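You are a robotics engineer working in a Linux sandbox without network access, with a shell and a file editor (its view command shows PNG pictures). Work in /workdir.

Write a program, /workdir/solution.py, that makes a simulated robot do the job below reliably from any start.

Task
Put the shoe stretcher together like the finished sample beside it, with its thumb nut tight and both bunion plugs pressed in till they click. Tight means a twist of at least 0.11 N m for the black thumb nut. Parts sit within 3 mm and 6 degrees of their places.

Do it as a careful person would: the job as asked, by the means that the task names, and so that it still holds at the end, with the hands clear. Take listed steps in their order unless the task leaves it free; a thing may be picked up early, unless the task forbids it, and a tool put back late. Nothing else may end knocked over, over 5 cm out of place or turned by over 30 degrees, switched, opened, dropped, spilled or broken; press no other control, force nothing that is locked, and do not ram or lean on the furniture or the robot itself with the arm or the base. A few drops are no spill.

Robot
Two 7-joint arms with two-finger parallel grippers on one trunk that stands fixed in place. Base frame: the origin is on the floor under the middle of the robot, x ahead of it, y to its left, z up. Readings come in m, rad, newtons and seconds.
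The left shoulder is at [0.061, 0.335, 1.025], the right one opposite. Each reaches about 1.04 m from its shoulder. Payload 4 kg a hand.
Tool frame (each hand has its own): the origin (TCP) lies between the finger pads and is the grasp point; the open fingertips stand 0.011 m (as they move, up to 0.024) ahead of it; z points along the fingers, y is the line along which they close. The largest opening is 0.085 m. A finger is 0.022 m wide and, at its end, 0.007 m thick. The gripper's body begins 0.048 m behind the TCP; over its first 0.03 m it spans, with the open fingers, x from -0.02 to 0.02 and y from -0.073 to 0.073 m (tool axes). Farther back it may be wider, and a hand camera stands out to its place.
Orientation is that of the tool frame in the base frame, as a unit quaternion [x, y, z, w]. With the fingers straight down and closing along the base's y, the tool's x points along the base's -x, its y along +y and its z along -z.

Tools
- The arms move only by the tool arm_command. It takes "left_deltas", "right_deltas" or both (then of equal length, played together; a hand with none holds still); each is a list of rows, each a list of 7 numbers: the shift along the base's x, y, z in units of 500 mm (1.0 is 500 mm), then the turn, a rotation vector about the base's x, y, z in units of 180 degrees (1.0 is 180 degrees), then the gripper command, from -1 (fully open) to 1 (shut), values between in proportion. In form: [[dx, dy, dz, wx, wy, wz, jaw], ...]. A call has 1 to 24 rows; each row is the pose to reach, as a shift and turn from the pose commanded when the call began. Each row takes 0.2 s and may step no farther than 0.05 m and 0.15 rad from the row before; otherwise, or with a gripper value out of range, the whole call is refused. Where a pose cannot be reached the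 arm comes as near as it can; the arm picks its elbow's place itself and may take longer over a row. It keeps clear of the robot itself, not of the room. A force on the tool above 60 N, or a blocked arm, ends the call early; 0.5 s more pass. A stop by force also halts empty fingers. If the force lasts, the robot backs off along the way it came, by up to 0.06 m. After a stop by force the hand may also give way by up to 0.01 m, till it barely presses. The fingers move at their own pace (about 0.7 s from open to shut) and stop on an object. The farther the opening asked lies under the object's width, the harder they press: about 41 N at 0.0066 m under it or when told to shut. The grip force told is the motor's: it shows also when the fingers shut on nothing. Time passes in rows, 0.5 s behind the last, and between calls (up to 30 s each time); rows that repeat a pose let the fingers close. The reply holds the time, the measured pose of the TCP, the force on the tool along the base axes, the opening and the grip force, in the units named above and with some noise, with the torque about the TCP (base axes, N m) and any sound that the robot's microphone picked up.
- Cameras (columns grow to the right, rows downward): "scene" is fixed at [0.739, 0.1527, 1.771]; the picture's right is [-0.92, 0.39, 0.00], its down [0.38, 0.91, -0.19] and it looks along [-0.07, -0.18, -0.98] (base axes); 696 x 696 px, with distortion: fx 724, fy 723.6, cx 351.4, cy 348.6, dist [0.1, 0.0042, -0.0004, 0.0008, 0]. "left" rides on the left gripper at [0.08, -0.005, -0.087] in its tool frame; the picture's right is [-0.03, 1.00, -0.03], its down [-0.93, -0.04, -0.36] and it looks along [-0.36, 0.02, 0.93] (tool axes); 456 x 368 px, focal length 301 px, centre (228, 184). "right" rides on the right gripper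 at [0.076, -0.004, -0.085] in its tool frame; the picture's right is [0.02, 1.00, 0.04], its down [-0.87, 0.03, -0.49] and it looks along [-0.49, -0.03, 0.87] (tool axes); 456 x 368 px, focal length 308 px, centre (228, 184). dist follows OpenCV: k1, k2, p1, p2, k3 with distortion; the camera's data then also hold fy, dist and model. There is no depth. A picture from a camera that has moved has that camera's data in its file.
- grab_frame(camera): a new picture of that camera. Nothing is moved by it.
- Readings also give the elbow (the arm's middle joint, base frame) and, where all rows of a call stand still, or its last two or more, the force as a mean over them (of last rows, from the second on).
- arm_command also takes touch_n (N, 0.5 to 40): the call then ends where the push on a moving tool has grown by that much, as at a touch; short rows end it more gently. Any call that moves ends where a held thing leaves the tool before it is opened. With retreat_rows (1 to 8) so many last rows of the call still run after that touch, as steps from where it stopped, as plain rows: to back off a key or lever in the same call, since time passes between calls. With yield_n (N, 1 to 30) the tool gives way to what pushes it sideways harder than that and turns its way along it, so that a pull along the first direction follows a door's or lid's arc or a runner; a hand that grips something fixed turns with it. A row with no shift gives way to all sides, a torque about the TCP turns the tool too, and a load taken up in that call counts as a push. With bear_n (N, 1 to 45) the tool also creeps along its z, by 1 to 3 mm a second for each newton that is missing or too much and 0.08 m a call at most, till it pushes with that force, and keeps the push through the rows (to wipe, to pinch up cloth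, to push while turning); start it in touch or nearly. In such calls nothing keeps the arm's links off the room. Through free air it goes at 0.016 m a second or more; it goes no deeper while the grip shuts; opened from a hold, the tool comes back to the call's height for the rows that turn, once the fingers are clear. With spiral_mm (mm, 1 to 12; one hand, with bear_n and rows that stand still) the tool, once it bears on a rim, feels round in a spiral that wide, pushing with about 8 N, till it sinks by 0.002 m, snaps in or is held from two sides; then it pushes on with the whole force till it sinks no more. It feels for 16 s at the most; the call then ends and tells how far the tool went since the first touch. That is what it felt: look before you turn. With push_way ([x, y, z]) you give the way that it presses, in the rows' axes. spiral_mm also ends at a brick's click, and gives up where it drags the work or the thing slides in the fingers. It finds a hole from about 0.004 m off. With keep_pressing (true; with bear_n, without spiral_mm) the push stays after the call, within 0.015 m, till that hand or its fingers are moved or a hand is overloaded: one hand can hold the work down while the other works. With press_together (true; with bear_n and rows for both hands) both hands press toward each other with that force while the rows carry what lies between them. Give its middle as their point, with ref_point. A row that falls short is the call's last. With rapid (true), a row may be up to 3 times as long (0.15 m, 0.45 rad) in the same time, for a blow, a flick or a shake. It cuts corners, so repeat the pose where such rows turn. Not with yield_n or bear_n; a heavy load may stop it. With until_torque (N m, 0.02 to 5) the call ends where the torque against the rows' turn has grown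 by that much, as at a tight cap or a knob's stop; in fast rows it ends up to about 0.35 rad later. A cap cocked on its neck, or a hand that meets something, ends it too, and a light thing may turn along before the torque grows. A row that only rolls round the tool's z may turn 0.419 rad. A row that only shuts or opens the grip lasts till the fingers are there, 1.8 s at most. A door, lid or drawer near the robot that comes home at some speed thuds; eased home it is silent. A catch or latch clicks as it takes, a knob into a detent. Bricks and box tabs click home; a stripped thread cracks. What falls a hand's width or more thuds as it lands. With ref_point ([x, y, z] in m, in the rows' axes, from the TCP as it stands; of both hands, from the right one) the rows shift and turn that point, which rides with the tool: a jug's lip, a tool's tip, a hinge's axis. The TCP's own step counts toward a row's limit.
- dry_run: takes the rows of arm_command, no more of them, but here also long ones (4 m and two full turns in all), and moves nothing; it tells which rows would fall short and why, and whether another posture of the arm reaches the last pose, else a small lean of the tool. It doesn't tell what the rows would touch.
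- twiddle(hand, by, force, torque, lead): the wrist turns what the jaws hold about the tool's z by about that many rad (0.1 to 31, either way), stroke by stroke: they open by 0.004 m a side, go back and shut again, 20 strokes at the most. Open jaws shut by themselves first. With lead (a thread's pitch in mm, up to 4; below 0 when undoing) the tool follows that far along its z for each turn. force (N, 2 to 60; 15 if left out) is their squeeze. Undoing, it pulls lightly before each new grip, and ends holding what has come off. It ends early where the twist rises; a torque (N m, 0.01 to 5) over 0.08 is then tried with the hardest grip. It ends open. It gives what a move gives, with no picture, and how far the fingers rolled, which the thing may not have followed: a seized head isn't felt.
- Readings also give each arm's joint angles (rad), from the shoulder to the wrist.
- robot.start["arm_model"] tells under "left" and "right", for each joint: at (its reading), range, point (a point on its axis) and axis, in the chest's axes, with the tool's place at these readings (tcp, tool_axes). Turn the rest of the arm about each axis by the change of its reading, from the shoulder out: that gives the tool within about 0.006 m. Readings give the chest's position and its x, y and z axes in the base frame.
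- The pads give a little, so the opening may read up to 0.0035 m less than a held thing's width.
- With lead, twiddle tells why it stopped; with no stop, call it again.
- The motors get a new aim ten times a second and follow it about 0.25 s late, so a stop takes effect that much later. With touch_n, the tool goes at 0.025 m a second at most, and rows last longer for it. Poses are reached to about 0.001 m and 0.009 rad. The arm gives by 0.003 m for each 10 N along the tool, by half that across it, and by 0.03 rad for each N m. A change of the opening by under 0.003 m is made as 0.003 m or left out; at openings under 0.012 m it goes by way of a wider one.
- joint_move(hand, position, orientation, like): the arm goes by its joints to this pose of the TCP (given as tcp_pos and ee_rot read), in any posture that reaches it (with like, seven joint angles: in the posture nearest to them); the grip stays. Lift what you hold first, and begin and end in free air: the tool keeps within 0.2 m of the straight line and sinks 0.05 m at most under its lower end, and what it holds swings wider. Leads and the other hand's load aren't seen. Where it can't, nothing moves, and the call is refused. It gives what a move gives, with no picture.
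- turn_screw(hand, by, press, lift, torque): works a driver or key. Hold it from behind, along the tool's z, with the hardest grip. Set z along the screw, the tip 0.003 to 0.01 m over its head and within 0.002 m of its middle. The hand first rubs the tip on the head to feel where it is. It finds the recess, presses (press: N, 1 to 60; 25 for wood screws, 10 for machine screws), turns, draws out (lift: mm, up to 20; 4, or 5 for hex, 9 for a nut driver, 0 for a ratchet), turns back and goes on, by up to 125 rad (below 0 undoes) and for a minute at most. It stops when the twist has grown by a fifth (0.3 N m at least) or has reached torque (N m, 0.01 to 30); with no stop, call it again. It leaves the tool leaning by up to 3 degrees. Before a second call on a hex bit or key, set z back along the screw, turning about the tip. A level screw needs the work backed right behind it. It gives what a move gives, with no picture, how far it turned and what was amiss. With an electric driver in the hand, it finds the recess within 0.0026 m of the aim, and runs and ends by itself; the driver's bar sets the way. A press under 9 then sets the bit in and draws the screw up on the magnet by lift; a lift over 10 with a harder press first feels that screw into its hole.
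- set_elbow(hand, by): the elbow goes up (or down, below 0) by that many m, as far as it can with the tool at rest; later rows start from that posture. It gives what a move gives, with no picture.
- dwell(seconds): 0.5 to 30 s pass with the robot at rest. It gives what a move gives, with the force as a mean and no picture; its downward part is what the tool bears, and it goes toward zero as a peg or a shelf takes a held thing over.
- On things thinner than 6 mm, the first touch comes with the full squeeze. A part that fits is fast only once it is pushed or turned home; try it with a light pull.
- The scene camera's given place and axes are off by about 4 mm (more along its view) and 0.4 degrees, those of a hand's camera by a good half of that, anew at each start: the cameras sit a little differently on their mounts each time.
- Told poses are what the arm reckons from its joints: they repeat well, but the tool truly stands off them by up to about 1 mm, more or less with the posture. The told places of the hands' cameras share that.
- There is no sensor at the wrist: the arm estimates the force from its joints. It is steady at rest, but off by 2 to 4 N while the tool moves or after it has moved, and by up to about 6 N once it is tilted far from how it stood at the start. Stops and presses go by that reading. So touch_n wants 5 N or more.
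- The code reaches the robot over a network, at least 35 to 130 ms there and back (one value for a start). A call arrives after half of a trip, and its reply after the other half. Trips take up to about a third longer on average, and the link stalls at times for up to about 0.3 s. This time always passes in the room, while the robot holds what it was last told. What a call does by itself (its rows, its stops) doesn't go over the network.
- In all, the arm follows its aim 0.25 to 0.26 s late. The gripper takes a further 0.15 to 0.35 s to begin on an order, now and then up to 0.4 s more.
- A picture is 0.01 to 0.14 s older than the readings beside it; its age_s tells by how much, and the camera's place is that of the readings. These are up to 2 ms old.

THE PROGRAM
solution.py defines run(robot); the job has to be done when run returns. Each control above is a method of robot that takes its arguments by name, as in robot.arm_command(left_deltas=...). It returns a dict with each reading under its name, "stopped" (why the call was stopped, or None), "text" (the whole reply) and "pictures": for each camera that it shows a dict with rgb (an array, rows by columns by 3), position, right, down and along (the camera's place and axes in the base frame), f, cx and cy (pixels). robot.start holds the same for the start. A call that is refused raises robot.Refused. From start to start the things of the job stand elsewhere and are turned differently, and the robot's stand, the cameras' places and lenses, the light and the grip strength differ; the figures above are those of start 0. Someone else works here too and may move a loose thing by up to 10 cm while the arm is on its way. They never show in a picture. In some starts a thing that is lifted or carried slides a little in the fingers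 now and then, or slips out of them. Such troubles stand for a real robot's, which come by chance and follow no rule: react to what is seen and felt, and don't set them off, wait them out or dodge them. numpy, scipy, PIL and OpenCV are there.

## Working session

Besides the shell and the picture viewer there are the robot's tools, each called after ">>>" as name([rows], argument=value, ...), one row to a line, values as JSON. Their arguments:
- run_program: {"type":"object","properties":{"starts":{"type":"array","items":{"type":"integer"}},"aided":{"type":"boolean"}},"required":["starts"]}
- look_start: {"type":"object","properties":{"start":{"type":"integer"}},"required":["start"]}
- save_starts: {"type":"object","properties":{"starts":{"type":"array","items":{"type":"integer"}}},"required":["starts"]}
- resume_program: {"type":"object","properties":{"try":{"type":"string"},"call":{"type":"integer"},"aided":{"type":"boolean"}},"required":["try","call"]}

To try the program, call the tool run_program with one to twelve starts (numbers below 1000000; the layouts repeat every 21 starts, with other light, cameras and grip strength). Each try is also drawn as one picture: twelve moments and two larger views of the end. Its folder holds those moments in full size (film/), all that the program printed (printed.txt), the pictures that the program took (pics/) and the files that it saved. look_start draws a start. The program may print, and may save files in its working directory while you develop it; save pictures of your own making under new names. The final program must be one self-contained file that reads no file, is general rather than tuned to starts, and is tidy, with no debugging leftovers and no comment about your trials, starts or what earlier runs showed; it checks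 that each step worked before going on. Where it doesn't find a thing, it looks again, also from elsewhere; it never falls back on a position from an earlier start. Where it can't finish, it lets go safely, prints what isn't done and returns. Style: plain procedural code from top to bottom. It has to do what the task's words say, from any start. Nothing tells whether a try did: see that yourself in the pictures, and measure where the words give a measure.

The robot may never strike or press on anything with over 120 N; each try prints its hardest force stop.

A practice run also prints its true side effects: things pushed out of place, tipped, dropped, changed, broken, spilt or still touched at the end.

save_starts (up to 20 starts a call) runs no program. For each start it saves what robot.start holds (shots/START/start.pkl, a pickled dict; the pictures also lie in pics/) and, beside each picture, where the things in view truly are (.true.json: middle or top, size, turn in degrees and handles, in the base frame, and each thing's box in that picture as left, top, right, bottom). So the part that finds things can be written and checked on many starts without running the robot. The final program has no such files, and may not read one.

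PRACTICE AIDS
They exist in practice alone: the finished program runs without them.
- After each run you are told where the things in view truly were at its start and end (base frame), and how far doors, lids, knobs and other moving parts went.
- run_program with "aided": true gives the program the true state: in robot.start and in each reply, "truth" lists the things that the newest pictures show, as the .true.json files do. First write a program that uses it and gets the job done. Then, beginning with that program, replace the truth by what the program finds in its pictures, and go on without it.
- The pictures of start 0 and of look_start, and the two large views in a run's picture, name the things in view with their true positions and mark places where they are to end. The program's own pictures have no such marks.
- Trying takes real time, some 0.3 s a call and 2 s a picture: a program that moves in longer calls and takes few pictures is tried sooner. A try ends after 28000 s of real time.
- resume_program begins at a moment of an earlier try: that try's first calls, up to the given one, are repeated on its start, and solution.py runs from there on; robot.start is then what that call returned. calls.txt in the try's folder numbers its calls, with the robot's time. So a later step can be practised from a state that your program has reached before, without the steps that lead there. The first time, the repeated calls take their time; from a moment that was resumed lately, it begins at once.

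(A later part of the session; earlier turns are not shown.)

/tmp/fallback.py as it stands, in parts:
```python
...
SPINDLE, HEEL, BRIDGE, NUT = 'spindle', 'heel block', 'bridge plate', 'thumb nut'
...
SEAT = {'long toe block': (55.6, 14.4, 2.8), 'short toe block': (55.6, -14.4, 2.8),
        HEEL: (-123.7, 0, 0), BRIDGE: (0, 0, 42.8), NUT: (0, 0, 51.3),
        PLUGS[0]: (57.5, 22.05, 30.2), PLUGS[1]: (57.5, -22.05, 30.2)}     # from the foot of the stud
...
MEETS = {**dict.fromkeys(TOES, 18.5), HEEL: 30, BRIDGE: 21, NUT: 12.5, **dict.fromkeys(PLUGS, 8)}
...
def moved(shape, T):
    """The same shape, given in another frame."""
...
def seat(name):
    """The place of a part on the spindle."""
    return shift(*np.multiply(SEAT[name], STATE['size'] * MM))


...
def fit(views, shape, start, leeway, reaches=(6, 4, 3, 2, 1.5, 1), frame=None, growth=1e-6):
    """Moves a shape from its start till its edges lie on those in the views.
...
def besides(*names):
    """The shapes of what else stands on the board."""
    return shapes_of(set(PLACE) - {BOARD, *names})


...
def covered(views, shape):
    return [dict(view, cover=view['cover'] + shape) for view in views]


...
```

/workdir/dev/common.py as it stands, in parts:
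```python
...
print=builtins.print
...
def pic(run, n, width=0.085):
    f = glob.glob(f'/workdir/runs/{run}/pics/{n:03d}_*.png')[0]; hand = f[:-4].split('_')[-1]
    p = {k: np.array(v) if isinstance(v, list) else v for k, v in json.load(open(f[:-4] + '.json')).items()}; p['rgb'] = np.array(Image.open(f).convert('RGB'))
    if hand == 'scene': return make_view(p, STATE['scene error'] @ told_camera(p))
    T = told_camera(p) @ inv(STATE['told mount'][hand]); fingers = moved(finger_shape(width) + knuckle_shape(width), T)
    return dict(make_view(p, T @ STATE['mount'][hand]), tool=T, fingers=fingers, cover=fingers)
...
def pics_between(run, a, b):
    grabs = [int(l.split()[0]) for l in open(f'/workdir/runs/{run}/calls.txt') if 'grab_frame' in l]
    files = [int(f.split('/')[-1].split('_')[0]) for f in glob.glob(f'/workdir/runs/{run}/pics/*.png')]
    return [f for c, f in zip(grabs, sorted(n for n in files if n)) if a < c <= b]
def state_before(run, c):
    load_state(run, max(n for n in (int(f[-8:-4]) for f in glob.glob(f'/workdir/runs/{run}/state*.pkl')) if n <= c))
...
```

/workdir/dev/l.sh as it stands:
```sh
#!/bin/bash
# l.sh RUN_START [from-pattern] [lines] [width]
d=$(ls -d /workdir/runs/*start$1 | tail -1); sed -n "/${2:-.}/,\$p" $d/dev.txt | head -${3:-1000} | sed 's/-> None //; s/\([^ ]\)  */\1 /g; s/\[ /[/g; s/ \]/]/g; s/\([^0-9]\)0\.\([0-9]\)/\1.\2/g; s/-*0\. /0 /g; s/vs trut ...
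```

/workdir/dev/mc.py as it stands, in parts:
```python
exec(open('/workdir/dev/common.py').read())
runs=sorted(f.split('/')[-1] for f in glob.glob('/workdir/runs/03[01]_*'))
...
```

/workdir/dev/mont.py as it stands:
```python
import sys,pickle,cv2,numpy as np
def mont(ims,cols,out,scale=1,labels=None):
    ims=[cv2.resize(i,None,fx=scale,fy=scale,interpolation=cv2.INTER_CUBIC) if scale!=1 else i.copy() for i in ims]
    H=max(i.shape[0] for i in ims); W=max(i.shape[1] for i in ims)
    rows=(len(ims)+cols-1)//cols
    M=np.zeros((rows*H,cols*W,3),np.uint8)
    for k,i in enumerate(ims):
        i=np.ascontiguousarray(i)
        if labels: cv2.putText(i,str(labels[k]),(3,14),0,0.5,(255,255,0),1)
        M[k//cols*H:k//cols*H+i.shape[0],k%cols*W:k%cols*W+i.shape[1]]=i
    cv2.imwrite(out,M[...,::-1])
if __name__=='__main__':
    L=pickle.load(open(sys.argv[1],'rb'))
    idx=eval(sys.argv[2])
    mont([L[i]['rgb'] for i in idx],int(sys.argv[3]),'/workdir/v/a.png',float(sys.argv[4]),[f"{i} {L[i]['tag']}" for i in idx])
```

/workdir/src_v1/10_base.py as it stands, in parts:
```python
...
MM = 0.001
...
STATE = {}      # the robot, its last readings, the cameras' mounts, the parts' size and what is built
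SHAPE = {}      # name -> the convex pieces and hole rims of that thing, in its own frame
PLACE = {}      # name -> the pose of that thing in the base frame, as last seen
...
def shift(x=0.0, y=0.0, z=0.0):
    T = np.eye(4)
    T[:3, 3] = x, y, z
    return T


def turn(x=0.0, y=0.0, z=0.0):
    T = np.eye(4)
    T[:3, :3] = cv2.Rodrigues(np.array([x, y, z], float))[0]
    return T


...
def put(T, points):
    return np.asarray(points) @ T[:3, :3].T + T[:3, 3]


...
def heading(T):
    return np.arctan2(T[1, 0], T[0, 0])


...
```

```bash
cd /workdir && cat dev/common.py && cat src/30_fit.py && dev/l.sh 730007 "" 120 170 | head -150
```

```text
import sys,json,pickle,time,glob; sys.path[:0]=['/workdir/dev']
exec(''.join(open(f).read() for f in sorted(glob.glob('/workdir/src/*.py')))+open('/workdir/dev/hook.py').read())
print=builtins.print
from mont import mont
def shot(s):
    st=pickle.load(open(f'/workdir/shots/{s}/start.pkl','rb')); T={}
    for c in ('scene','left','right'):
        for t in json.load(open(f'/workdir/shots/{s}/pics/000_{c}.true.json'))['things']: T[(t['name'],tuple(t['centre']))]=t
    return st,list(T.values())
from PIL import Image
def load_state(run, n=None):
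    f = sorted(glob.glob(f'/workdir/runs/{run}/state*.pkl'))[0] if n is None else f'/workdir/runs/{run}/state{n:04d}.pkl'
    S, P, H = pickle.load(open(f, 'rb')); STATE.update({'tumbled':set(),'failed grasps':[],'bare ends':set(),'clicked':False,**S}); PLACE.clear(); HELD.clear(); HELD.update(H)
    make_shapes(S['size']); set_built(S['built']); PLACE.update(P)
def pic(run, n, width=0.085):
    f = glob.glob(f'/workdir/runs/{run}/pics/{n:03d}_*.png')[0]; hand = f[:-4].split('_')[-1]
    p = {k: np.array(v) if isinstance(v, list) else v for k, v in json.load(open(f[:-4] + '.json')).items()}; p['rgb'] = np.array(Image.open(f).convert('RGB'))
    if hand == 'scene': return make_view(p, STATE['scene error'] @ told_camera(p))
    T = told_camera(p) @ inv(STATE['told mount'][hand]); fingers = moved(finger_shape(width) + knuckle_shape(width), T)
    return dict(make_view(p, T @ STATE['mount'][hand]), tool=T, fingers=fingers, cover=fingers)
import re
def pics_between(run, a, b):
    grabs = [int(l.split()[0]) for l in open(f'/workdir/runs/{run}/calls.txt') if 'grab_frame' in l]
    files = [int(f.split('/')[-1].split('_')[0]) for f in glob.glob(f'/workdir/runs/{run}/pics/*.png')]
    return [f for c, f in zip(grabs, sorted(n for n in files if n)) if a < c <= b]
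def state_before(run, c):
    load_state(run, max(n for n in (int(f[-8:-4]) for f in glob.glob(f'/workdir/runs/{run}/state*.pkl')) if n <= c))
def mounts_from(s):
    st = pickle.load(open(f'/workdir/shots/{s}/start.pkl', 'rb')); STATE['readings'] = st
    class R: start = st
    STATE['robot'] = R; g = globals(); keep = g['call']; g['call'] = lambda c, **a: st
    for hand in SIDE: calibrate(hand)
    g['call'] = keep
def replay(run):
    """Feeds a run's recorded pictures, in order, to the looking functions; does the survey."""
    g = globals(); start = int(run.split('start')[1])
    STATE.update({'opening': dict.fromkeys(SIDE, FULL_OPENING), 'mount': {}, 'told mount': {}, 'built': [], 'measured': set(), 'tumbled': set(), 'last seen': {}, 'not at': {}, 'failed grasps': [], 'bare ends': set(), 'clicked': False})
    mounts_from(start)
    files = sorted((int(f.split('/')[-1].split('_')[0]), f[:-4].split('_')[-1]) for f in glob.glob(f'/workdir/runs/{run}/pics/*.png'))
    Q = g['QUEUE'] = [f for f in files if f[0]][2:]
    def nxt(scene):
        n, cam = Q.pop(0); assert (cam == 'scene') == scene, (n, cam); g['LAST'] = n; return pic(run, n)
    g.update(park=lambda h: None, calibrate=lambda h: None, travel=lambda *a: None, nearer_hand=lambda p: 'right', vantage=lambda *a: None,
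             scene_view=lambda: nxt(True), look=lambda h: nxt(False), views_round=lambda *a: [nxt(False) for _ in range(3)])
    size_up()
def skip_to(n):
    while QUEUE[0][0] < n: QUEUE.pop(0)
# ---------------------------------------------------------------- fitting shapes to pictures

COLOUR_AXES = np.array([[1 / 3, 1 / 3, 1 / 3], [1.6, -1.6, 0], [0.5, 0.5, -1]], np.float32).T


def told_camera(picture):
    T = shift(*picture['position'])
    T[:3, :3] = Rotation.from_matrix(np.array([picture['right'], picture['down'], picture['along']]).T).as_matrix()
    return T


def make_view(picture, T):
    """A picture with its camera's pose and the shapes that are known to be in the way.

    light is linear; tint is logarithmic: red less green, blue less green, and brightness.
    """
    rgb = picture['rgb'].astype(np.float32)
    red, green, blue = cv2.split(np.log(cv2.GaussianBlur(rgb, (0, 0), 0.9) + 8))
    return dict(picture, T=T, light=cv2.GaussianBlur((rgb / 255) ** 2.2, (0, 0), 0.6), cover=[],
                tint=np.dstack([red - green, blue - green, (red + green + blue) / 3]))


def project(view, points):
    c = (np.asarray(points) - view['T'][:3, 3]) @ view['T'][:3, :3]
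    depth = np.maximum(c[..., 2], 1e-3)
    x, y = c[..., 0] / depth, c[..., 1] / depth
    if view.get('dist') is not None:
        k1, k2, p1, p2, k3 = view['dist']
        r = np.minimum(x * x + y * y, 1.0)
        gain = 1 + r * (k1 + r * (k2 + r * k3))
        x, y = x * gain + 2 * p1 * x * y + p2 * (r + 2 * x * x), y * gain + p1 * (r + 2 * y * y) + 2 * p2 * x * y
    return np.stack([view['f'] * x + view['cx'] - 0.5, view.get('fy', view['f']) * y + view['cy'] - 0.5], -1)


def in_picture(view, pixels, border=3):
    rows, columns = view['rgb'].shape[:2]
    return np.all((pixels > border) & (pixels < np.array([columns, rows]) - 1 - border), -1)


def read_pixels(image, pixels):
    pixels = pixels.astype(np.float32)
    return cv2.remap(image, pixels[..., 0], pixels[..., 1], cv2.INTER_LINEAR, borderMode=cv2.BORDER_REPLICATE)


def hidden(points, eye, shape, margin):
    """Which points the shape, grown by the margin, hides from the eye."""
    result = np.zeros(len(points), bool)
    rays = (points - eye) / norm(points - eye, axis=1, keepdims=True)
    for piece in shape:
        middle = piece['v'].mean(0)
        radius = norm(piece['v'] - middle, axis=1).max() + abs(margin)
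        near = np.sum((middle - eye) ** 2) - (rays @ (middle - eye)) ** 2 < radius ** 2
        if 'planes' in piece and near.any():
            planes = piece['planes']
            a = points[near] @ planes[:, :3].T + planes[:, 3] - margin
            b = planes[:, :3] @ eye + planes[:, 3] - margin
            t = a / (a - b + 1e-15)
            enters = np.where(a > 0, np.where(b > 0, 2, t), 0).max(1)
            result[near] |= enters < np.where((a <= 0) & (b > 0), t, 1).min(1)
    return result


def outline_points(shape, eye, gap):
    """Points along the edges of a shape that the eye sees, and the edges' directions."""
    points, ways = [np.zeros((0, 3))], [np.zeros((0, 3))]
    for piece in shape:
        sight = unit(eye - piece['v'].mean(0))
        if 'planes' in piece:
            front = np.sum(piece['normals'] * (eye - piece['a']), 2) > 0
            shown = (front[0] != front[1]) | (front[0] & piece['sharp'])
        else:
            shown = np.full(len(piece['a']), sight @ piece['facing'] > 0.35)
        if shown.any():
            start, way = piece['a'][shown], (piece['b'] - piece['a'])[shown]
            length = norm(np.cross(way, sight), axis=1) + 1e-9
            end = np.cumsum(length)
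            along = np.arange(gap / 2, end[-1], gap)
            k = np.searchsorted(end, along)
            found = start[k] + way[k] * (1 - (end[k] - along) / length[k])[:, None]
            others = [other for other in shape if other is not piece]
            seen = ~hidden(found, eye, others, -0.15 * MM if 'planes' in piece else -1.5 * MM)
            points.append(found[seen])
            ways.append(way[k][seen])
    return np.vstack(points), np.vstack(ways)


def nearest_edges(view, pixels, normals, reach):
    """How far along each normal the picture has an edge, and how clear that edge is (0 to 1)."""
    steps = np.arange(-2 * reach - 1, 2 * reach + 1.01, 0.5)
    lines = pixels[:, None] + normals[:, None] * steps[:, None]
    across = (normals[:, ::-1] * [-1, 1])[:, None]
    light = sum(read_pixels(view['light'], lines + k * across) for k in (-1.2, 0, 1.2)) / 3
    slope = norm((light[:, 2:] - light[:, :-2]) @ COLOUR_AXES, axis=2)
    steps, inner = steps[2:-2], slope[:, 1:-1]
    contrast = (inner / (light[:, 2:-2].mean(2) + 0.02)) ** 2 * (inner >= slope[:, :-2]) * (inner > slope[:, 2:])
    k = np.argmax(contrast / (contrast + 0.04) * np.exp(-0.5 * (steps / reach) ** 2), 1)
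    row = np.arange(len(k))
    before, peak, after = slope[row, k], slope[row, k + 1], slope[row, k + 2]
    offset = steps[k] + 0.25 * np.clip((before - after) / (before - 2 * peak + after - 1e-9), -1, 1)
    return offset, contrast[row, k] / (contrast[row, k] + 0.01)


def match_edges(view, shape, T, reach):
    """The shape's visible edge points, their normals in the picture, and the edges found near them."""
    eye = view['T'][:3, 3]
    points, ways = outline_points(shape, put(inv(T), eye), min(2.5 * apart(T, view['T']) / view['f'], 2 * MM))
    points = put(T, points)
    pixels = project(view, points)
    seen = in_picture(view, pixels) & ~hidden(points, eye, view['cover'], MM)
    if seen.sum() < 8:
        return None
    points, pixels = points[seen], pixels[seen]
    along = project(view, points + 1e-3 * ways[seen] @ T[:3, :3].T) - pixels
    normals = along[:, ::-1] * [1, -1] / (norm(along, axis=1, keepdims=True) + 1e-15)
    return (points, normals) + nearest_edges(view, pixels, normals, reach)


def fit(views, shape, start, leeway, reaches=(6, 4, 3, 2, 1.5, 1), frame=None, growth=1e-6):
    """Moves a shape from its start till its edges lie on those in the views.

    leeway: how far it is likely to be off along and about the axes of the frame (the base's axes at the
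    shape's origin, if none is given); growth: how far its size is.
    Gives the pose, the share of its edges that the views bear out, the factor on its size, and how much speaks for it all.
    """
    frame = shift(*start[:3, 3]) if frame is None else frame
    stiffness = 1 / (np.r_[leeway, growth] + 1e-7) ** 2
    x, share = np.zeros(7), 0.0
    for reach in reaches:
        change = pose_change(frame, x)
        nudges = [pose_change(frame, x + 1e-6 * axis) @ inv(change) for axis in np.eye(7)]
        rows = []
        for view in views:
            match = match_edges(view, shape, change @ start, reach)
            if match:
                points, normals, offset, clarity = match
                drift = project(view, np.array([put(nudge, points) for nudge in nudges])) - project(view, points)
                rows.append(np.c_[np.sum(drift * normals, 2).T / 1e-6, -offset, clarity])
        if not rows:
            return start, 0.0, 1.0, 0.0
        rows = np.vstack(rows)
        slopes, miss, clarity = rows[:, :7], rows[:, 7], rows[:, 8]
        for _ in range(3):
            weight = clarity / (1 + (miss / (0.4 * reach)) ** 2) / 4
            step = -np.linalg.solve(slopes.T @ (slopes * weight[:, None]) + np.diag(stiffness),
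                                    slopes.T @ (weight * miss) + stiffness * x)
            x, miss = x + step, miss + slopes @ step
        share = np.mean(clarity * (np.abs(miss) < 1))
    return pose_change(frame, np.r_[x[:6], 0]) @ start, share, 1 + x[6], share ** 2 * len(rows)


def best_fit(views, shape, starts, *arguments, **options):
    return max((fit(views, shape, start, *arguments, **options) for start in starts), key=lambda found: found[3])[:3]


def pose_change(frame, x):
    return frame @ shift(*x[:3]) @ turn(*x[3:6]) @ np.diag([1 + x[6]] * 3 + [1]) @ inv(frame)


size_up() #0 t=.0
 note_missing() -> . +sample [838. 154.] +label [778. 215.] +spindle [719. -77.] +long [780 -283.] +short toe [672. -283.] +heel block [690 200.] +holder [603. -67.] +bri
 inspect(spindle) #8 t=12.1
  measure(spindle) -> ([716.9 -77.6 721.9] r[0 0 -95.1], .5811, .9927) share .58 moved [.3 -2.2 -8.1] r[0 0 .1] o001
  measure(spindle) -> ([716.6 -77.4 722.2] r[0 0 -95.1], .5969, .9914) share .60 moved [3.8 5.2 -7.8] r[0 0 -.1] o002
  measure(spindle) -> ([716.9 -77.6 721.7] r[0 0 -95.1], .5902, .9934) share .59 moved [.2 .3 -3.] r[0 0 0.] o003
 inspect -> .
 measure(spindle) -> ([717. -77.7 721.6] r[0 0 -95.1], .5872, .9941) share .59 moved [.1 .1 -.2] r[0 0 -0.] o004
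 measure(spindle) -> ([717. -77.7 721.6] r[0 0 -95.1], .5828, .9999) share .58 moved [0 0 -0.] r[0 0 -0.] o005
 measure(spindle) -> ([717. -77.7 721.6] r[0 0 -95.1], .5833, 1) share .58 moved [0 0 0.] r[0 0 0.] o006
 note_missing() -> . +sample [837. 155.] +label [776. 217.] +long [779. -285.] +short toe [670 -285.] +heel block [687. 202.] +holder [600 -67.] +bridge plate [604. 139.]
 note_missing() -> .
fit_part(long) #21 t=43.7
 note_missing() -> .
 inspect(long) #22 t=43.7
  measure(long) -> ([777.2 -284.3 721.] r[0 0 76.], .8967, 1) share .90 moved [.1 .1 0.] r[0 0 .1] o007
  measure(long) -> ([777.2 -284.3 721.] r[0 0 76.], .8984, 1) share .90 moved [-2.5 -.4 -.1] r[.8 0 -.1] o008
 inspect -> .
 inspect(short) #31 t=62.0
  measure(short) -> ([668.6 -283. 721.7] r[0 0 -75.1], .9675, 1) share .97 moved [-.6 .3 .1] r[0 0 .2] o009
  measure(short) -> ([668.6 -283. 721.7] r[0 0 -75.1], .9675, 1) share .97 moved [-.6 -2.4 -0.] r[0 0 0.] o010
 inspect -> .
  TEST crowd long 0
 take(right, short, G<[-12.3 -9.9 38.4] r[0 148.5 0.] c.9 o55>) #40 t=71.6
 take -> RAISED share .18 moved [1.2 -1.5 -0.] r[0 0 -1.] o011
fit_part -> RAISED
long: the short toe has been moved
clear_hands() #49 t=92.0
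fit_part(long) #51 t=97.5
 forget_moved() -short
 note_missing() -> . +short [654. -227.]
 inspect(long) #52 t=97.5
  measure(long) -> ([777.1 -284.2 721.2] r[0 0 76.], .8843, 1) share .89 moved [-.2 1.2 .1] r[.5 .1 0.] o012
  measure(long) -> ([777.1 -284.2 721.2] r[0 0 76.], .8858, 1) share .89 moved [.6 -2.3 -.1] r[.6 0 -.1] o013
 inspect -> .
 take(right, long, G<[-8. 9.9 29.] r[0 180 0.] c1.2 o55>) #61 t=108.8
  lower 8N -> False left [-.3 .3 -.7] dF [.9 0 .1] #74
 take share .97 moved [1.1 .7 .4] r[0 0 .5] o014
 put_on(right, G<[-8. 9.9 29.] r[0 180 0.] c1.2 o55>, [55.3 14.3 2.8] r[0 0 -0.]) #78 t=140.1
  check_hold(right) share .96 moved [-.1 .3 -1.5] r[.1 -.1 .3] o015
  check_hold(right) share .94 moved [-.1 0 -.2] r[.1 .1 0.] o016
  sight_spindle(long) share .78 moved [2.4 -3.4 -.1] r[0 0 .2] o017
   miss [-.7 1.1 51.7]
  lower 10N -> False left [-.6 -.3 .9] dF [-.8 -.6 1.7] #89
  check_hold(right) share .93 moved [0 0 -0.] r[0 0 0.] o018
  sight_spindle(long) share .79 moved [.2 0 -0.] r[0 0 .1] o019
   miss [-.1 1.8 23.8]
  lower 7N -> False left [.5 .2 3.8] dF [-.9 2. 4.] #96
  check_hold(right) share .93 moved [0 0 -.1] r[0 0 -0.] o020
  sight_spindle(long) share .74 moved [.4 .3 -0.] r[0 0 0.] o021
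   miss [-.5 .3 .8]
 off_seat(long) #100 t=171.7
  sight_spindle(long) share .72 moved [-3.1 2.6 .5] r[0 0 -0.] o022
 off_seat -> [0 -.4 1.] r[-.8 -.2 .3] share .92 moved [0 -.4 1.] r[-.8 -.2 .3] o023
The long is in its place.
fit_part -> True
fit_part(short) #112 t=194.6
 note_missing() -> .
 inspect(short) #115 t=206.5
  measure(short) -> ([653.2 -225.7 721.7] r[0 0 -75.3], .9593, 1) share .96 moved [-1.7 -.4 .1] r[0 0 .3] o024
  measure(short) -> ([653.2 -225.7 721.7] r[0 0 -75.3], .9593, 1) share .96 moved [-.4 .4 -0.] r[0 0 2.2] o025
 inspect -> .
 inspect(heel) #124 t=216.5
  measure(heel) -> ([690.7 201.9 721.6] r[0 0 143.7], .8847, 1) share .89 moved [-2.9 -2.2 0.] r[-.1 -.1 -.9] o026
  measure(heel) -> ([690.7 201.9 721.6] r[0 0 143.7], .8835, 1) share .89 moved [-2. -1.5 0.] r[-.1 -.1 0.] o027
 inspect -> .
  TEST crowd short 4
 take(right, heel, G<[0 3.6 55.] r[109.5 -109.5 30.9] c1.5 o65>) #135 t=231.9
  lower 8N -> False left [.2 .8 .3] dF [.6 1.7 0.] #153
 take share .91 moved [1.9 1.7 -.8] r[0 0 .2] o028
 lay_down(right, [687.7 -207.2 721.6] r[0 0 -169.2]) #157 t=288.5
  lower 6N -> True left [-.1 .3 2.9] dF [-.5 2.9 4.3] #160
fit_part -> False
fit_part(short) #163 t=303.1
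 note_missing() -> .
 inspect(short) #166 t=308.3
  measure(short) -> ([653.1 -225.5 722.1] r[0 0 -75.2], .9601, 1) share .96 moved [0 0 0.] r[0 0 -0.] o029
  measure(short) -> ([653.1 -225.5 722.1] r[0 0 -75.2], .9601, 1) share .96 moved [0 0 0.] r[0 0 -0.] o030
 inspect -> .
 slide_spindle(short) #176 t=320.0
  plan_slide(short) -> (right, G<[-47.7 -4.5 33.8] r[0 178. 26.9] c.8 o25>, .)
  take(right, spindle, G<[-47.7 -4.5 33.8] r[0 178. 26.9] c.8 o25>) #176 t=320.0
   lower 8N -> False left [.4 .3 -.5] dF [3.8 0 .1] #192
  take share .57 moved [.3 .5 .2] r[0 0 .3] o031
fit_part -> False
fit_part(short) #197 t=357.3
 note_missing() -> .
 inspect(spindle) #200 t=363.2
  measure(spindle) -> ([685.9 2.2 721.8] r[0 0 -94.2], .7337, 1) share .73 moved [-.7 3.8 -.3] r[0 0 .2] o032
  measure(spindle) -> ([685.9 2.2 721.8] r[0 0 -94.2], .7332, 1) share .73 moved [0 0 -0.] r[0 0 0.] o033
  measure(spindle) -> ([685.9 2.2 721.8] r[0 0 -94.2], .7351, 1) share .74 moved [.1 .7 0.] r[0 0 .8] o034
 inspect -> .
 inspect(short) #209 t=373.8
  measure(short) -> ([653.2 -225.7 721.8] r[0 0 -75.2], .9429, 1) share .94 moved [.2 .2 -.2] r[.2 0 -.1] o035
  measure(short) -> ([653.2 -225.7 721.8] r[0 0 -75.2], .943, 1) share .94 moved [0 .1 -2.5] r[.3 0 -0.] o036
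 inspect -> .
 plan_stopover(short, [653.2 -225.7 721.8] r[0 0 -75.2], [653.2 -225.7 721.8] r[0 0 -75.2]) -> (right, G<[26.4 -15.2 32.6] r[23.5 178.5 -0.] c12.1 o79>, [605.9 -216.7 721
 take(right, short, G<[26.4 -15.2 32.6] r[23.5 178.5 -0.] c12.1 o79>) #220 t=394.6
  lower 8N -> False left [-.4 .1 -.1] dF [.5 -3.5 .9] #236
 take -> RAISED share .91 moved [0 -.6 -.2] r[0 0 -.3] o037
fit_part -> RAISED
short: the fingers missed the short toe and shut to 47.3 mm
clear_hands() #237 t=419.8
fit_part(short) #239 t=425.0
 note_missing() -> .
 inspect(short) #240 t=425.0
  measure(short) -> ([651.5 -225.7 721.8] r[0 0 -78.9], .9623, 1) share .96 moved [0 0 0.] r[0 0 0.] o038
  measure(short) -> ([651.5 -225.7 721.8] r[0 0 -78.9], .9623, 1) share .96 moved [.5 2.4 0.] r[0 0 -0.] o039
 inspect -> .
 plan_stopover(short, [651.5 -225.7 721.8] r[0 0 -78.9], [651.5 -225.7 721.8] r[0 0 -78.9]) -> (right, G<[-45.7 -13.7 33.3] r[23.5 -178.5 -0.] c11.8 o76>, [605.8 -216.7 7
 take(right, short, G<[-45.7 -13.7 33.3] r[23.5 -178.5 -0.] c11.8 o76>) #250 t=436.7
  lower 8N -> False left [-.2 0 0.] dF [-1.3 -.4 1.2] #267
 take -> RAISED share .92 moved [-.1 0 -.4] r[0 0 -.2] o040
fit_part -> RAISED
short: the fingers missed the short toe and shut to 44.4 mm
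clear_hands() #268 t=462.1
fit_part(short) #270 t=467.3
 note_missing() -> .
 inspect(short) #271 t=467.3
  measure(short) -> ([650 -225.9 722.1] r[0 0 -75.9], .9387, 1) share .94 moved [0 0 0.] r[0 0 -0.] o041
```

```bash
cd /workdir && grep -n "heel" runs/045_start730007/dev.txt | head -5; awk '/fit_part\(heel\)/{f=1} f' runs/045_start730007/dev.txt | cut -c1-150 | grep -v check_hold | head -110
```

```text
2: note_missing() -> . +sample [838. 154.] +label [778. 215.] +spindle [719. -77.] +long toe block [ 780. -283.] +short toe block [ 672. -283.] +heel block [690. 200.] +holder [603. -67.] +bridge plate [607. 138.] +thumb nut [547. -27.] +first plug [ 567. -176.] +second plug [597. -41.]
11: note_missing() -> . +sample [837. 155.] +label [776. 217.] +long toe block [ 779. -285.] +short toe block [ 670. -285.] +heel block [687. 202.] +holder [600. -67.] +bridge plate [604. 139.] +thumb nut [543. -27.] +first plug [ 564. -178.] +second plug [604. -42.]
63: inspect(heel block) #124 t=216.5 real=276
64:  measure(heel block) -> ([690.7 201.9 721.6] r[  0.   -0.  143.7], 0.8847, 1) share 0.89 moved [-2.9 -2.2  0. ] r[-0.1 -0.1 -0.9] o026
65:  measure(heel block) -> ([690.7 201.9 721.6] r[  0.   -0.  143.7], 0.8835, 1) share 0.89 moved [-2.  -1.5  0. ] r[-0.1 -0.1  0. ] o027
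```

```bash
cd /workdir && awk '/fit_part\(heel block\)/{f=1} f' runs/045_start730007/dev.txt | sed 's/  */ /g; s/0\././g' | cut -c1-130 | grep -v check_hold | head -90
```

```text
fit_part(heel block) #461 t=737.9 real=809
 note_missing() -> .
 inspect(heel block) #464 t=749.8 real=818
 measure(heel block) -> ([ 688.1 -208.1 721.5] r[ -. . -168.7], .8972, 1) share .92 moved [-.2 .1 -. ] r[-.1 -.1 -. ] o065
 measure(heel block) -> ([ 688.1 -208.1 721.5] r[ -. . -168.7], .8957, 1) share .92 moved [.6 2.4 . ] r[-.1 -.1 . ] o066
 inspect -> .
 take(right, heel block, G<[11.2 . 46.5] r[ -. -148.5 -. ] c1.1 o69>) #474 t=761.5 real=832
 lower 8N -> False left [ .8 .5 -.5] dF [-1.2 . 2.3] #489
 take -> None share .95 moved [ .5 -.6 -.6] r[ . . -.2] o067
 put_on(right, G<[11.2 . 46.5] r[ -. -148.5 -. ] c1.1 o69>, [-123. . -.] r[-. -. .]) #493 t=792.9 real=860
 sight_spindle(heel block) -> None share .61 moved [ 2.9 1.2 -.5] r[. . .8] o070
 miss [-2.2 -1.6 9.8]
 lower 10N -> False left [ .5 -.5 .7] dF [ .8 -1. .5] #506
 sight_spindle(heel block) -> None share .60 moved [ .1 .1 -. ] r[. . .] o072
 miss [ .5 .6 34.5]
 lower 7N -> True left [-.5 .3 2.8] dF [-3. -2.1 1.9] #513
 put_on -> RAISED
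fit_part -> RAISED
heel block: the heel block has slid in the fingers
clear_hands() #515 t=819.2 real=896
 plan_stopover(heel block, [. . .] r[. . .], [ 691.6 -206.3 719.4] r[ -5.2 -.4 -168.8]) -> (right, G<[17.4 . 46.5] r[ -. -145.1 -.
 lay_down(right, [ 678.8 -204.7 721.6] r[ . . -9.8]) #515 t=819.2 real=896
 lower 6N -> False left [ .3 -.4 2.3] dF [ 2.1 -1.4 4. ] #518
fit_part(heel block) #522 t=837.0 real=914
 note_missing() -> .
 inspect(heel block) #523 t=837.0 real=915
 measure(heel block) -> ([ 679.6 -205.9 721.5] r[ . . -9.8], .9255, 1) share .93 moved [.8 .4 .5] r[-. .3 . ] o074
 measure(heel block) -> ([ 679.6 -205.9 721.5] r[ . . -9.8], .9283, 1) share .93 moved [-.1 -. 2.5] r[-. .3 .1] o075
 inspect -> .
 take(right, heel block, G<[11.2 . 46.5] r[ -. -148.5 -. ] c.6 o69>) #534 t=85.2 real=928
 lower 8N -> False left [ .1 .2 -.2] dF [-1.8 .8 2.4] #549
 take -> None share .97 moved [-.2 -.4 -.4] r[ . -. -.1] o076
 put_on(right, G<[11.2 . 46.5] r[ -. -148.5 -. ] c.6 o69>, [-123. . .] r[-. -. -.]) #553 t=879.6 real=955
 sight_spindle(heel block) -> None share .58 moved [-.2 -.1 -.4] r[-. -. -.1] o079
 miss [-1.3 -.2 9. ]
 lower 10N -> False left [.2 .1 .1] dF [. 1.1 1.4] #566
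 sight_spindle(heel block) -> None share .63 moved [ .2 .4 -. ] r[. . .] o081
 miss [-.2 .1 34.4]
 lower 7N -> True left [ .2 . 21.4] dF [ . -3.6 1.3] #573
 sight_spindle(heel block) -> None share .52 moved [ .2 .9 -. ] r[-. -. -.1] o083
 miss [-.2 -1. 18.4]
 sight_spindle(heel block) -> None share .58 moved [-.1 -.2 . ] r[. . .] o085
 miss [-. -1. 33.7]
 lower 7N -> True left [-.7 -.2 23.1] dF [ 1.7 -1.6 2.9] #583
 put_on -> RAISED
fit_part -> RAISED
heel block: the heel block has slid in the fingers
clear_hands() #585 t=917.3 real=1011
 plan_stopover(heel block, [. . .] r[. . .], [ 68.4 -196.7 701.7] r[ 6.2 4.4 -91.5]) -> (right, G<[12.1 .5 67.8] r[ .6 -155. 1.9] 
 lay_down(right, [ 678.4 -204.8 721.6] r[ . . -9.8]) #585 t=917.3 real=1011
 lower 6N -> True left [ .2 -.5 9.7] dF [1.5 .5 2.1] #588
fit_part(heel block) #593 t=935.6 real=1031
 forget_moved() -> None -heel block
 note_missing() -> . +heel block [ 678. -219.]
 inspect(heel block) #594 t=935.6 real=1033
 measure(heel block) -> ([ 677.4 -217.7 721.4] r[ . . -85.8], .9339, 1) share .93 moved [ . . -.] r[-. . -.1] o087
 measure(heel block) -> ([ 677.4 -217.7 721.4] r[ . . -85.8], .9338, 1) share .93 moved [ . . -.] r[-. . -.1] o088
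 inspect -> .
 take(right, heel block, G<[11.2 . 46.5] r[ -. -148.5 -. ] c.6 o69>) #605 t=949.4 real=1046
 lower 8N -> False left [.1 .5 .3] dF [-.3 2. .9] #620
 take -> None share .96 moved [-.3 -.4 -.2] r[ . -. -.3] o089
 put_on(right, G<[11.2 . 46.5] r[ -. -148.5 -. ] c.6 o69>, [-123. . -.] r[ . -. .]) #624 t=978.8 real=1071
 put_on -> RAISED
fit_part -> RAISED
heel block: the heel block has slid in the fingers
clear_hands() #635 t=991.2 real=1086
 plan_stopover(heel block, [. . .] r[. . .], [ 676.2 -207.1 718.3] r[ 1. 1.1 -85.7]) -> (right, G<[19.8 .1 5.4] r[ .1 -149.8 -.4] 
 lay_down(right, [ 678.4 -204.7 721.6] r[ . . -9.8]) #635 t=991.2 real=1086
 lower 6N -> True left [ .3 -. 4.2] dF [ 1.2 -2.7 1.4] #638
fit_part(heel block) #643 t=101.4 real=1106
 note_missing() -> .
 inspect(heel block) #644 t=101.4 real=1107
 measure(heel block) -> ([ 68.1 -212.3 721.3] r[ -. . -88.9], .9428, 1) share .94 moved [ . . -.] r[-. . .] o092
 measure(heel block) -> ([ 68.1 -212.3 721.3] r[ -. . -88.9], .9429, 1) share .94 moved [-. . .] r[-. . .] o093
 inspect -> .
 take(right, heel block, G<[11.2 . 46.5] r[ -. -148.5 -. ] c.6 o69>) #654 t=1022.5 real=1119
 lower 8N -> False left [ .2 -1.2 .2] dF [.6 1. 1.4] #669
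 take -> None share .97 moved [-.4 -.5 -.3] r[ . . -.3] o094
 put_on(right, G<[11.2 . 46.5] r[ -. -148.5 -. ] c.6 o69>, [-123. . -.] r[ . -. .]) #673 t=1052.4 real=1144
 put_on -> RAISED
fit_part -> RAISED
heel block: the heel block has slid in the fingers
clear_hands() #675 t=1053.5 real=1146
 plan_stopover(heel block, [. . .] r[. . .], [ 678.4 -207.9 708.1] r[ 3.1 4.6 -88.3]) -> (right, G<[1.3 -.4 6.7] r[ -.7 -153.6 -2.
 lay_down(right, [ 678.7 -204.9 721.6] r[ . . -9.8]) #675 t=1053.5 real=1146
 lower 6N -> True left [.3 .7 5.3] dF [-.3 1.6 3.2] #678
fit_part(heel block) #683 t=1069.6 real=1163
 note_missing() -> .
 inspect(heel block) #684 t=1069.6 real=1164
 measure(heel block) -> ([ 68. -208.2 721.5] r[ -. . -89.], .9049, 1) share .90 moved [-. . .] r[-. -. .] o096
```

```bash
cd /workdir && cat dev/l.sh; awk '/fit_part\(heel block\)/{f=1} f' runs/045_start730007/dev.txt | sed 's/  */ /g' | grep -E "sight_spindle|miss|lower 7N|slid|inspect\(spindle|measure\(spindle|fit_part\(|off_seat ->" | cut -c1-120 | sed -n 1,75p; grep -i spindle runs/045_start730007/*.txt | grep -v dev.txt | grep -v printed | head
```

```text
#!/bin/bash
# l.sh RUN_START [from-pattern] [lines] [width]
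d=$(ls -d /workdir/runs/*start$1 | tail -1); sed -n "/${2:-.}/,\$p" $d/dev.txt | head -${3:-1000} | sed 's/-> None //; s/\([^ ]\)  */\1 /g; s/\[ /[/g; s/ \]/]/g; s/\([^0-9]\)0\.\([0-9]\)/\1.\2/g; s/-*0\. /0 /g; s/vs truth/T/; s/ toe block//; s/ block//; s/ real=[0-9]*//' | cut -c1-${4:-200}
fit_part(heel block) #461 t=737.9 real=809
 note_missing() -> .
 sight_spindle(heel block) -> None share 0.61 moved [ 2.9 1.2 -0.5] r[0. 0. 0.8] o070
 miss [-2.2 -1.6 9.8]
 sight_spindle(heel block) -> None share 0.60 moved [ 0.1 0.1 -0. ] r[0. 0. 0.] o072
 miss [ 0.5 0.6 34.5]
 lower 7N -> True left [-0.5 0.3 20.8] dF [-3. -2.1 1.9] #513
heel block: the heel block has slid in the fingers
fit_part(heel block) #522 t=837.0 real=914
 note_missing() -> .
 sight_spindle(heel block) -> None share 0.58 moved [-0.2 -0.1 -0.4] r[-0. -0. -0.1] o079
 miss [-1.3 -0.2 9. ]
 sight_spindle(heel block) -> None share 0.63 moved [ 0.2 0.4 -0. ] r[0. 0. 0.] o081
 miss [-0.2 0.1 34.4]
 lower 7N -> True left [ 0.2 0. 21.4] dF [ 0. -3.6 1.3] #573
 sight_spindle(heel block) -> None share 0.52 moved [ 0.2 0.9 -0. ] r[-0. -0. -0.1] o083
 miss [-0.2 -1. 18.4]
 sight_spindle(heel block) -> None share 0.58 moved [-0.1 -0.2 0. ] r[0. 0. 0.] o085
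 miss [-0. -1. 33.7]
 lower 7N -> True left [-0.7 -0.2 23.1] dF [ 1.7 -1.6 2.9] #583
heel block: the heel block has slid in the fingers
fit_part(heel block) #593 t=935.6 real=1031
 note_missing() -> . +heel block [ 678. -219.]
heel block: the heel block has slid in the fingers
fit_part(heel block) #643 t=1010.4 real=1106
 note_missing() -> .
heel block: the heel block has slid in the fingers
fit_part(heel block) #683 t=1069.6 real=1163
 note_missing() -> .
 sight_spindle(heel block) -> None share 0.61 moved [ 2.5 0.8 -0.1] r[-0. -0. -0.] o101
 miss [-0.9 -2.9 9.4]
 sight_spindle(heel block) -> None share 0.64 moved [-0.3 0.1 0. ] r[-0. -0. -0.] o103
 miss [ 1. 0.4 34.6]
 lower 7N -> True left [-1. -0. 22.8] dF [-0.9 -4.3 0.2] #733
 sight_spindle(heel block) -> None share 0.58 moved [ 0. 1. -0.] r[-0. -0. -0.] o105
 miss [ 0.2 -1.1 20.2]
 sight_spindle(heel block) -> None share 0.54 moved [ 0.4 -0.4 -0. ] r[-0. -0. -0.1] o107
 miss [-0.7 -0.4 33.5]
 lower 7N -> True left [-1.3 0.4 22.4] dF [-2.9 -1. 0.4] #743
 sight_spindle(heel block) -> None share 0.55 moved [ 0.1 0.4 -0. ] r[-0. -0. -0.] o109
 miss [ 0.1 -0.9 19.8]
 sight_spindle(heel block) -> None share 0.58 moved [ 0.1 -0. -0. ] r[-0. -0. -0.1] o111
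 miss [-0.5 -1.4 33.7]
 lower 7N -> True left [-1. 0.1 21.5] dF [-1.8 -0.6 1. ] #753
 sight_spindle(heel block) -> None share 0.52 moved [ 0.6 3. -0. ] r[-0. -0. -0.2] o113
 miss [ 0.2 -3.1 19.5]
 sight_spindle(heel block) -> None share 0.55 moved [ 0.2 0. -0. ] r[0. 0. 0.] o115
 miss [ 0.6 -3.7 34.1]
 lower 7N -> True left [ 0.6 -1.2 26.7] dF [ 0.9 -3.3 1.3] #763
 sight_spindle(heel block) -> None share 0.54 moved [-0.6 -0.7 0. ] r[0. 0. 0.] o117
 miss [-2.8 1.4 22.4]
 sight_spindle(heel block) -> None share 0.55 moved [-0.4 -0.1 0. ] r[0. 0. 0.] o119
 miss [-2.6 0.4 33.9]
 lower 7N -> True left [-0.1 0.2 23.9] dF [-2.8 0.5 2. ] #770
 sight_spindle(heel block) -> None share 0.59 moved [ 0.2 1.1 -0. ] r[-0. -0. -0.] o121
 miss [-0.5 -0.7 21. ]
 sight_spindle(heel block) -> None share 0.62 moved [ 0.2 -0.2 -0. ] r[-0. -0. -0.] o123
 miss [-0.8 0.1 34.3]
 lower 7N -> True left [ 0.2 0.3 23.1] dF [ 0.1 3.6 -0.7] #780
 sight_spindle(heel block) -> None share 0.55 moved [ 0.5 1.2 -0. ] r[-0. -0. -0.1] o125
 miss [-0.7 -1.8 20.5]
 sight_spindle(heel block) -> None share 0.64 moved [ 0.2 0. -0. ] r[0. 0. 0.] o127
 miss [-1.6 -3. 33.9]
 lower 7N -> True left [-1.4 0. 24.1] dF [-0.2 2. 0.7] #790
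 sight_spindle(heel block) -> None share 0.54 moved [ 1.9 1.1 -0. ] r[-0. -0. -0.1] o129
 miss [-0.6 -0.2 21.6]
 sight_spindle(heel block) -> None share 0.61 moved [ 0.1 -0.2 -0. ] r[-0. -0. -0.] o131
 miss [ 0.6 0.6 33.5]
 lower 7N -> True left [-0.7 0.6 22.7] dF [-1. -2.6 0.6] #800
heel block: the heel block has slid in the fingers
fit_part(heel block) #810 t=1230.9 real=1369
 note_missing() -> . +spindle [688. -2.]
 inspect(spindle) #811 t=1230.9 real=1372
 measure(spindle) -> ([690.2 -0.8 722.9] r[ -0. -0. -97.], 0.8034, 1) share 0.80 moved [-1. 2. 1.4] r[ 0. -0. -0.2] o133
 measure(spindle) -> ([690.2 -0.8 722.9] r[ -0. -0. -97.], 0.8043, 1) share 0.80 moved [-0. 0. 2.5] r[ 0. -0. -0.] o134
```

```bash
cd /workdir && cat > /tmp/t1.py <<'EOF'
exec(open('/workdir/dev/common.py').read())
run='045_start730007'
def d(T): return f"{np.round(T[:3,3]/MM,1)} yaw {np.degrees(heading(T)):.2f}"
for c0,a,b in ((461,493,506),(522,553,566),(683,713,727)):
    state_before(run,c0)
    ns=pics_between(run,a,b); print(ns, d(PLACE[SPINDLE]), STATE['built'])
    views=[pic(run,n,0.06) for n in ns[1:4]]
    # held heel cover: approximate by seat pose at tool
    T=PLACE[SPINDLE]
    hold=inv(views[-1]['tool'])@T@shift(z=(MEETS[HEEL]+4)*MM)@seat(HEEL)
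    g=shift(0.0112,0,0.0465)@turn(y=np.radians(-148.5))
    for v in views: v['cover']=v['fingers']+moved(SHAPE[HEEL],v['tool']@inv(g))
    PLACE.pop(HEEL,None)
    views=covered(views,besides(SPINDLE))
    for yaw in (-0.06,-0.04,-0.02,0,0.02,0.04,0.06):
      for piv in (-0.15,):
        st=T@shift(x=piv)@turn(z=yaw)@shift(x=-piv)
        r=fit(views,SHAPE[SPINDLE],st,[3*MM,3*MM,1.5*MM,0,0,0.03],(8,5,3,2,1.5,1,1))
        print('  ',yaw,piv,d(r[0]),f'share {r[1]:.3f} n {r[3]/r[1]**2:.0f}', 'seat',np.round(put(r[0],SEAT[HEEL]*MM)/MM,1))
EOF
python3 /tmp/t1.py; sed -n 1,84p src/10_base.py
```

```text
[534, 537, 540, 543] [685.6   2.  722.5] yaw -93.53 ['long toe block', 'short toe block']
"""Puts a shoe stretcher together: toe blocks, heel, bridge plate, thumb nut and two bunion plugs."""
import functools
import itertools

import cv2
import numpy as np
from numpy.linalg import inv, norm
from scipy.interpolate import PchipInterpolator
from scipy.ndimage import maximum_filter1d
from scipy.spatial import ConvexHull
from scipy.spatial.transform import Rotation

MM = 0.001
PI = np.pi
UP = np.array([0.0, 0.0, 1.0])
DOWN = np.diag([-1.0, 1.0, -1.0, 1.0])      # fingers straight down, camera toward the robot
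SIDE = {'left': 1, 'right': -1}
UPPER_ARM, FOREARM, WRIST_TO_TCP = 0.4208, 0.3143, 0.3095
FULL_OPENING = 0.085
TIGHT = 0.11    # N m

STATE = {}      # the robot, its last readings, the cameras' mounts, the parts' size and what is built
SHAPE = {}      # name -> the convex pieces and hole rims of that thing, in its own frame
PLACE = {}      # name -> the pose of that thing in the base frame, as last seen
HELD = {}       # hand -> the name of the part in it and that part's pose in the tool frame


class Trouble(Exception):
    """A step did not work."""


# ---------------------------------------------------------------- poses (4 x 4 matrices)

def unit(v):
    return np.asarray(v, float) / (norm(v, axis=-1, keepdims=True) + 1e-12)


def wrap(angle):
    return (angle + PI) % (2 * PI) - PI


def shift(x=0.0, y=0.0, z=0.0):
    T = np.eye(4)
    T[:3, 3] = x, y, z
    return T


def turn(x=0.0, y=0.0, z=0.0):
    T = np.eye(4)
    T[:3, :3] = cv2.Rodrigues(np.array([x, y, z], float))[0]
    return T


def at(T, point):
    """The pose T, moved to that point."""
    return shift(*(point - T[:3, 3])) @ T


def put(T, points):
    return np.asarray(points) @ T[:3, :3].T + T[:3, 3]


def rotvec(T):
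    return Rotation.from_matrix(T[:3, :3]).as_rotvec()


def between(a, b):
    """The shortest turn from direction a to direction b, as a rotation vector."""
    c = np.array([a[1] * b[2] - a[2] * b[1], a[2] * b[0] - a[0] * b[2], a[0] * b[1] - a[1] * b[0]])
    return unit(c) * np.arctan2(norm(c), np.dot(a, b))


def heading(T):
    return np.arctan2(T[1, 0], T[0, 0])


def apart(A, B):
    return norm(A[:3, 3] - B[:3, 3])


def tilt(T):
    return np.arccos(np.clip(T[2, 2], -1, 1))

Traceback (most recent call last):
  File "/tmp/t1.py", line 19, in <module>
    print('  ',yaw,piv,d(r[0]),f'share {r[1]:.3f} n {r[3]/r[1]**2:.0f}', 'seat',np.round(put(r[0],SEAT[HEEL]*MM)/MM,1))
                                                                                                  ~~~~~~~~~~^~~
TypeError: can't multiply sequence by non-int of type 'float'
```

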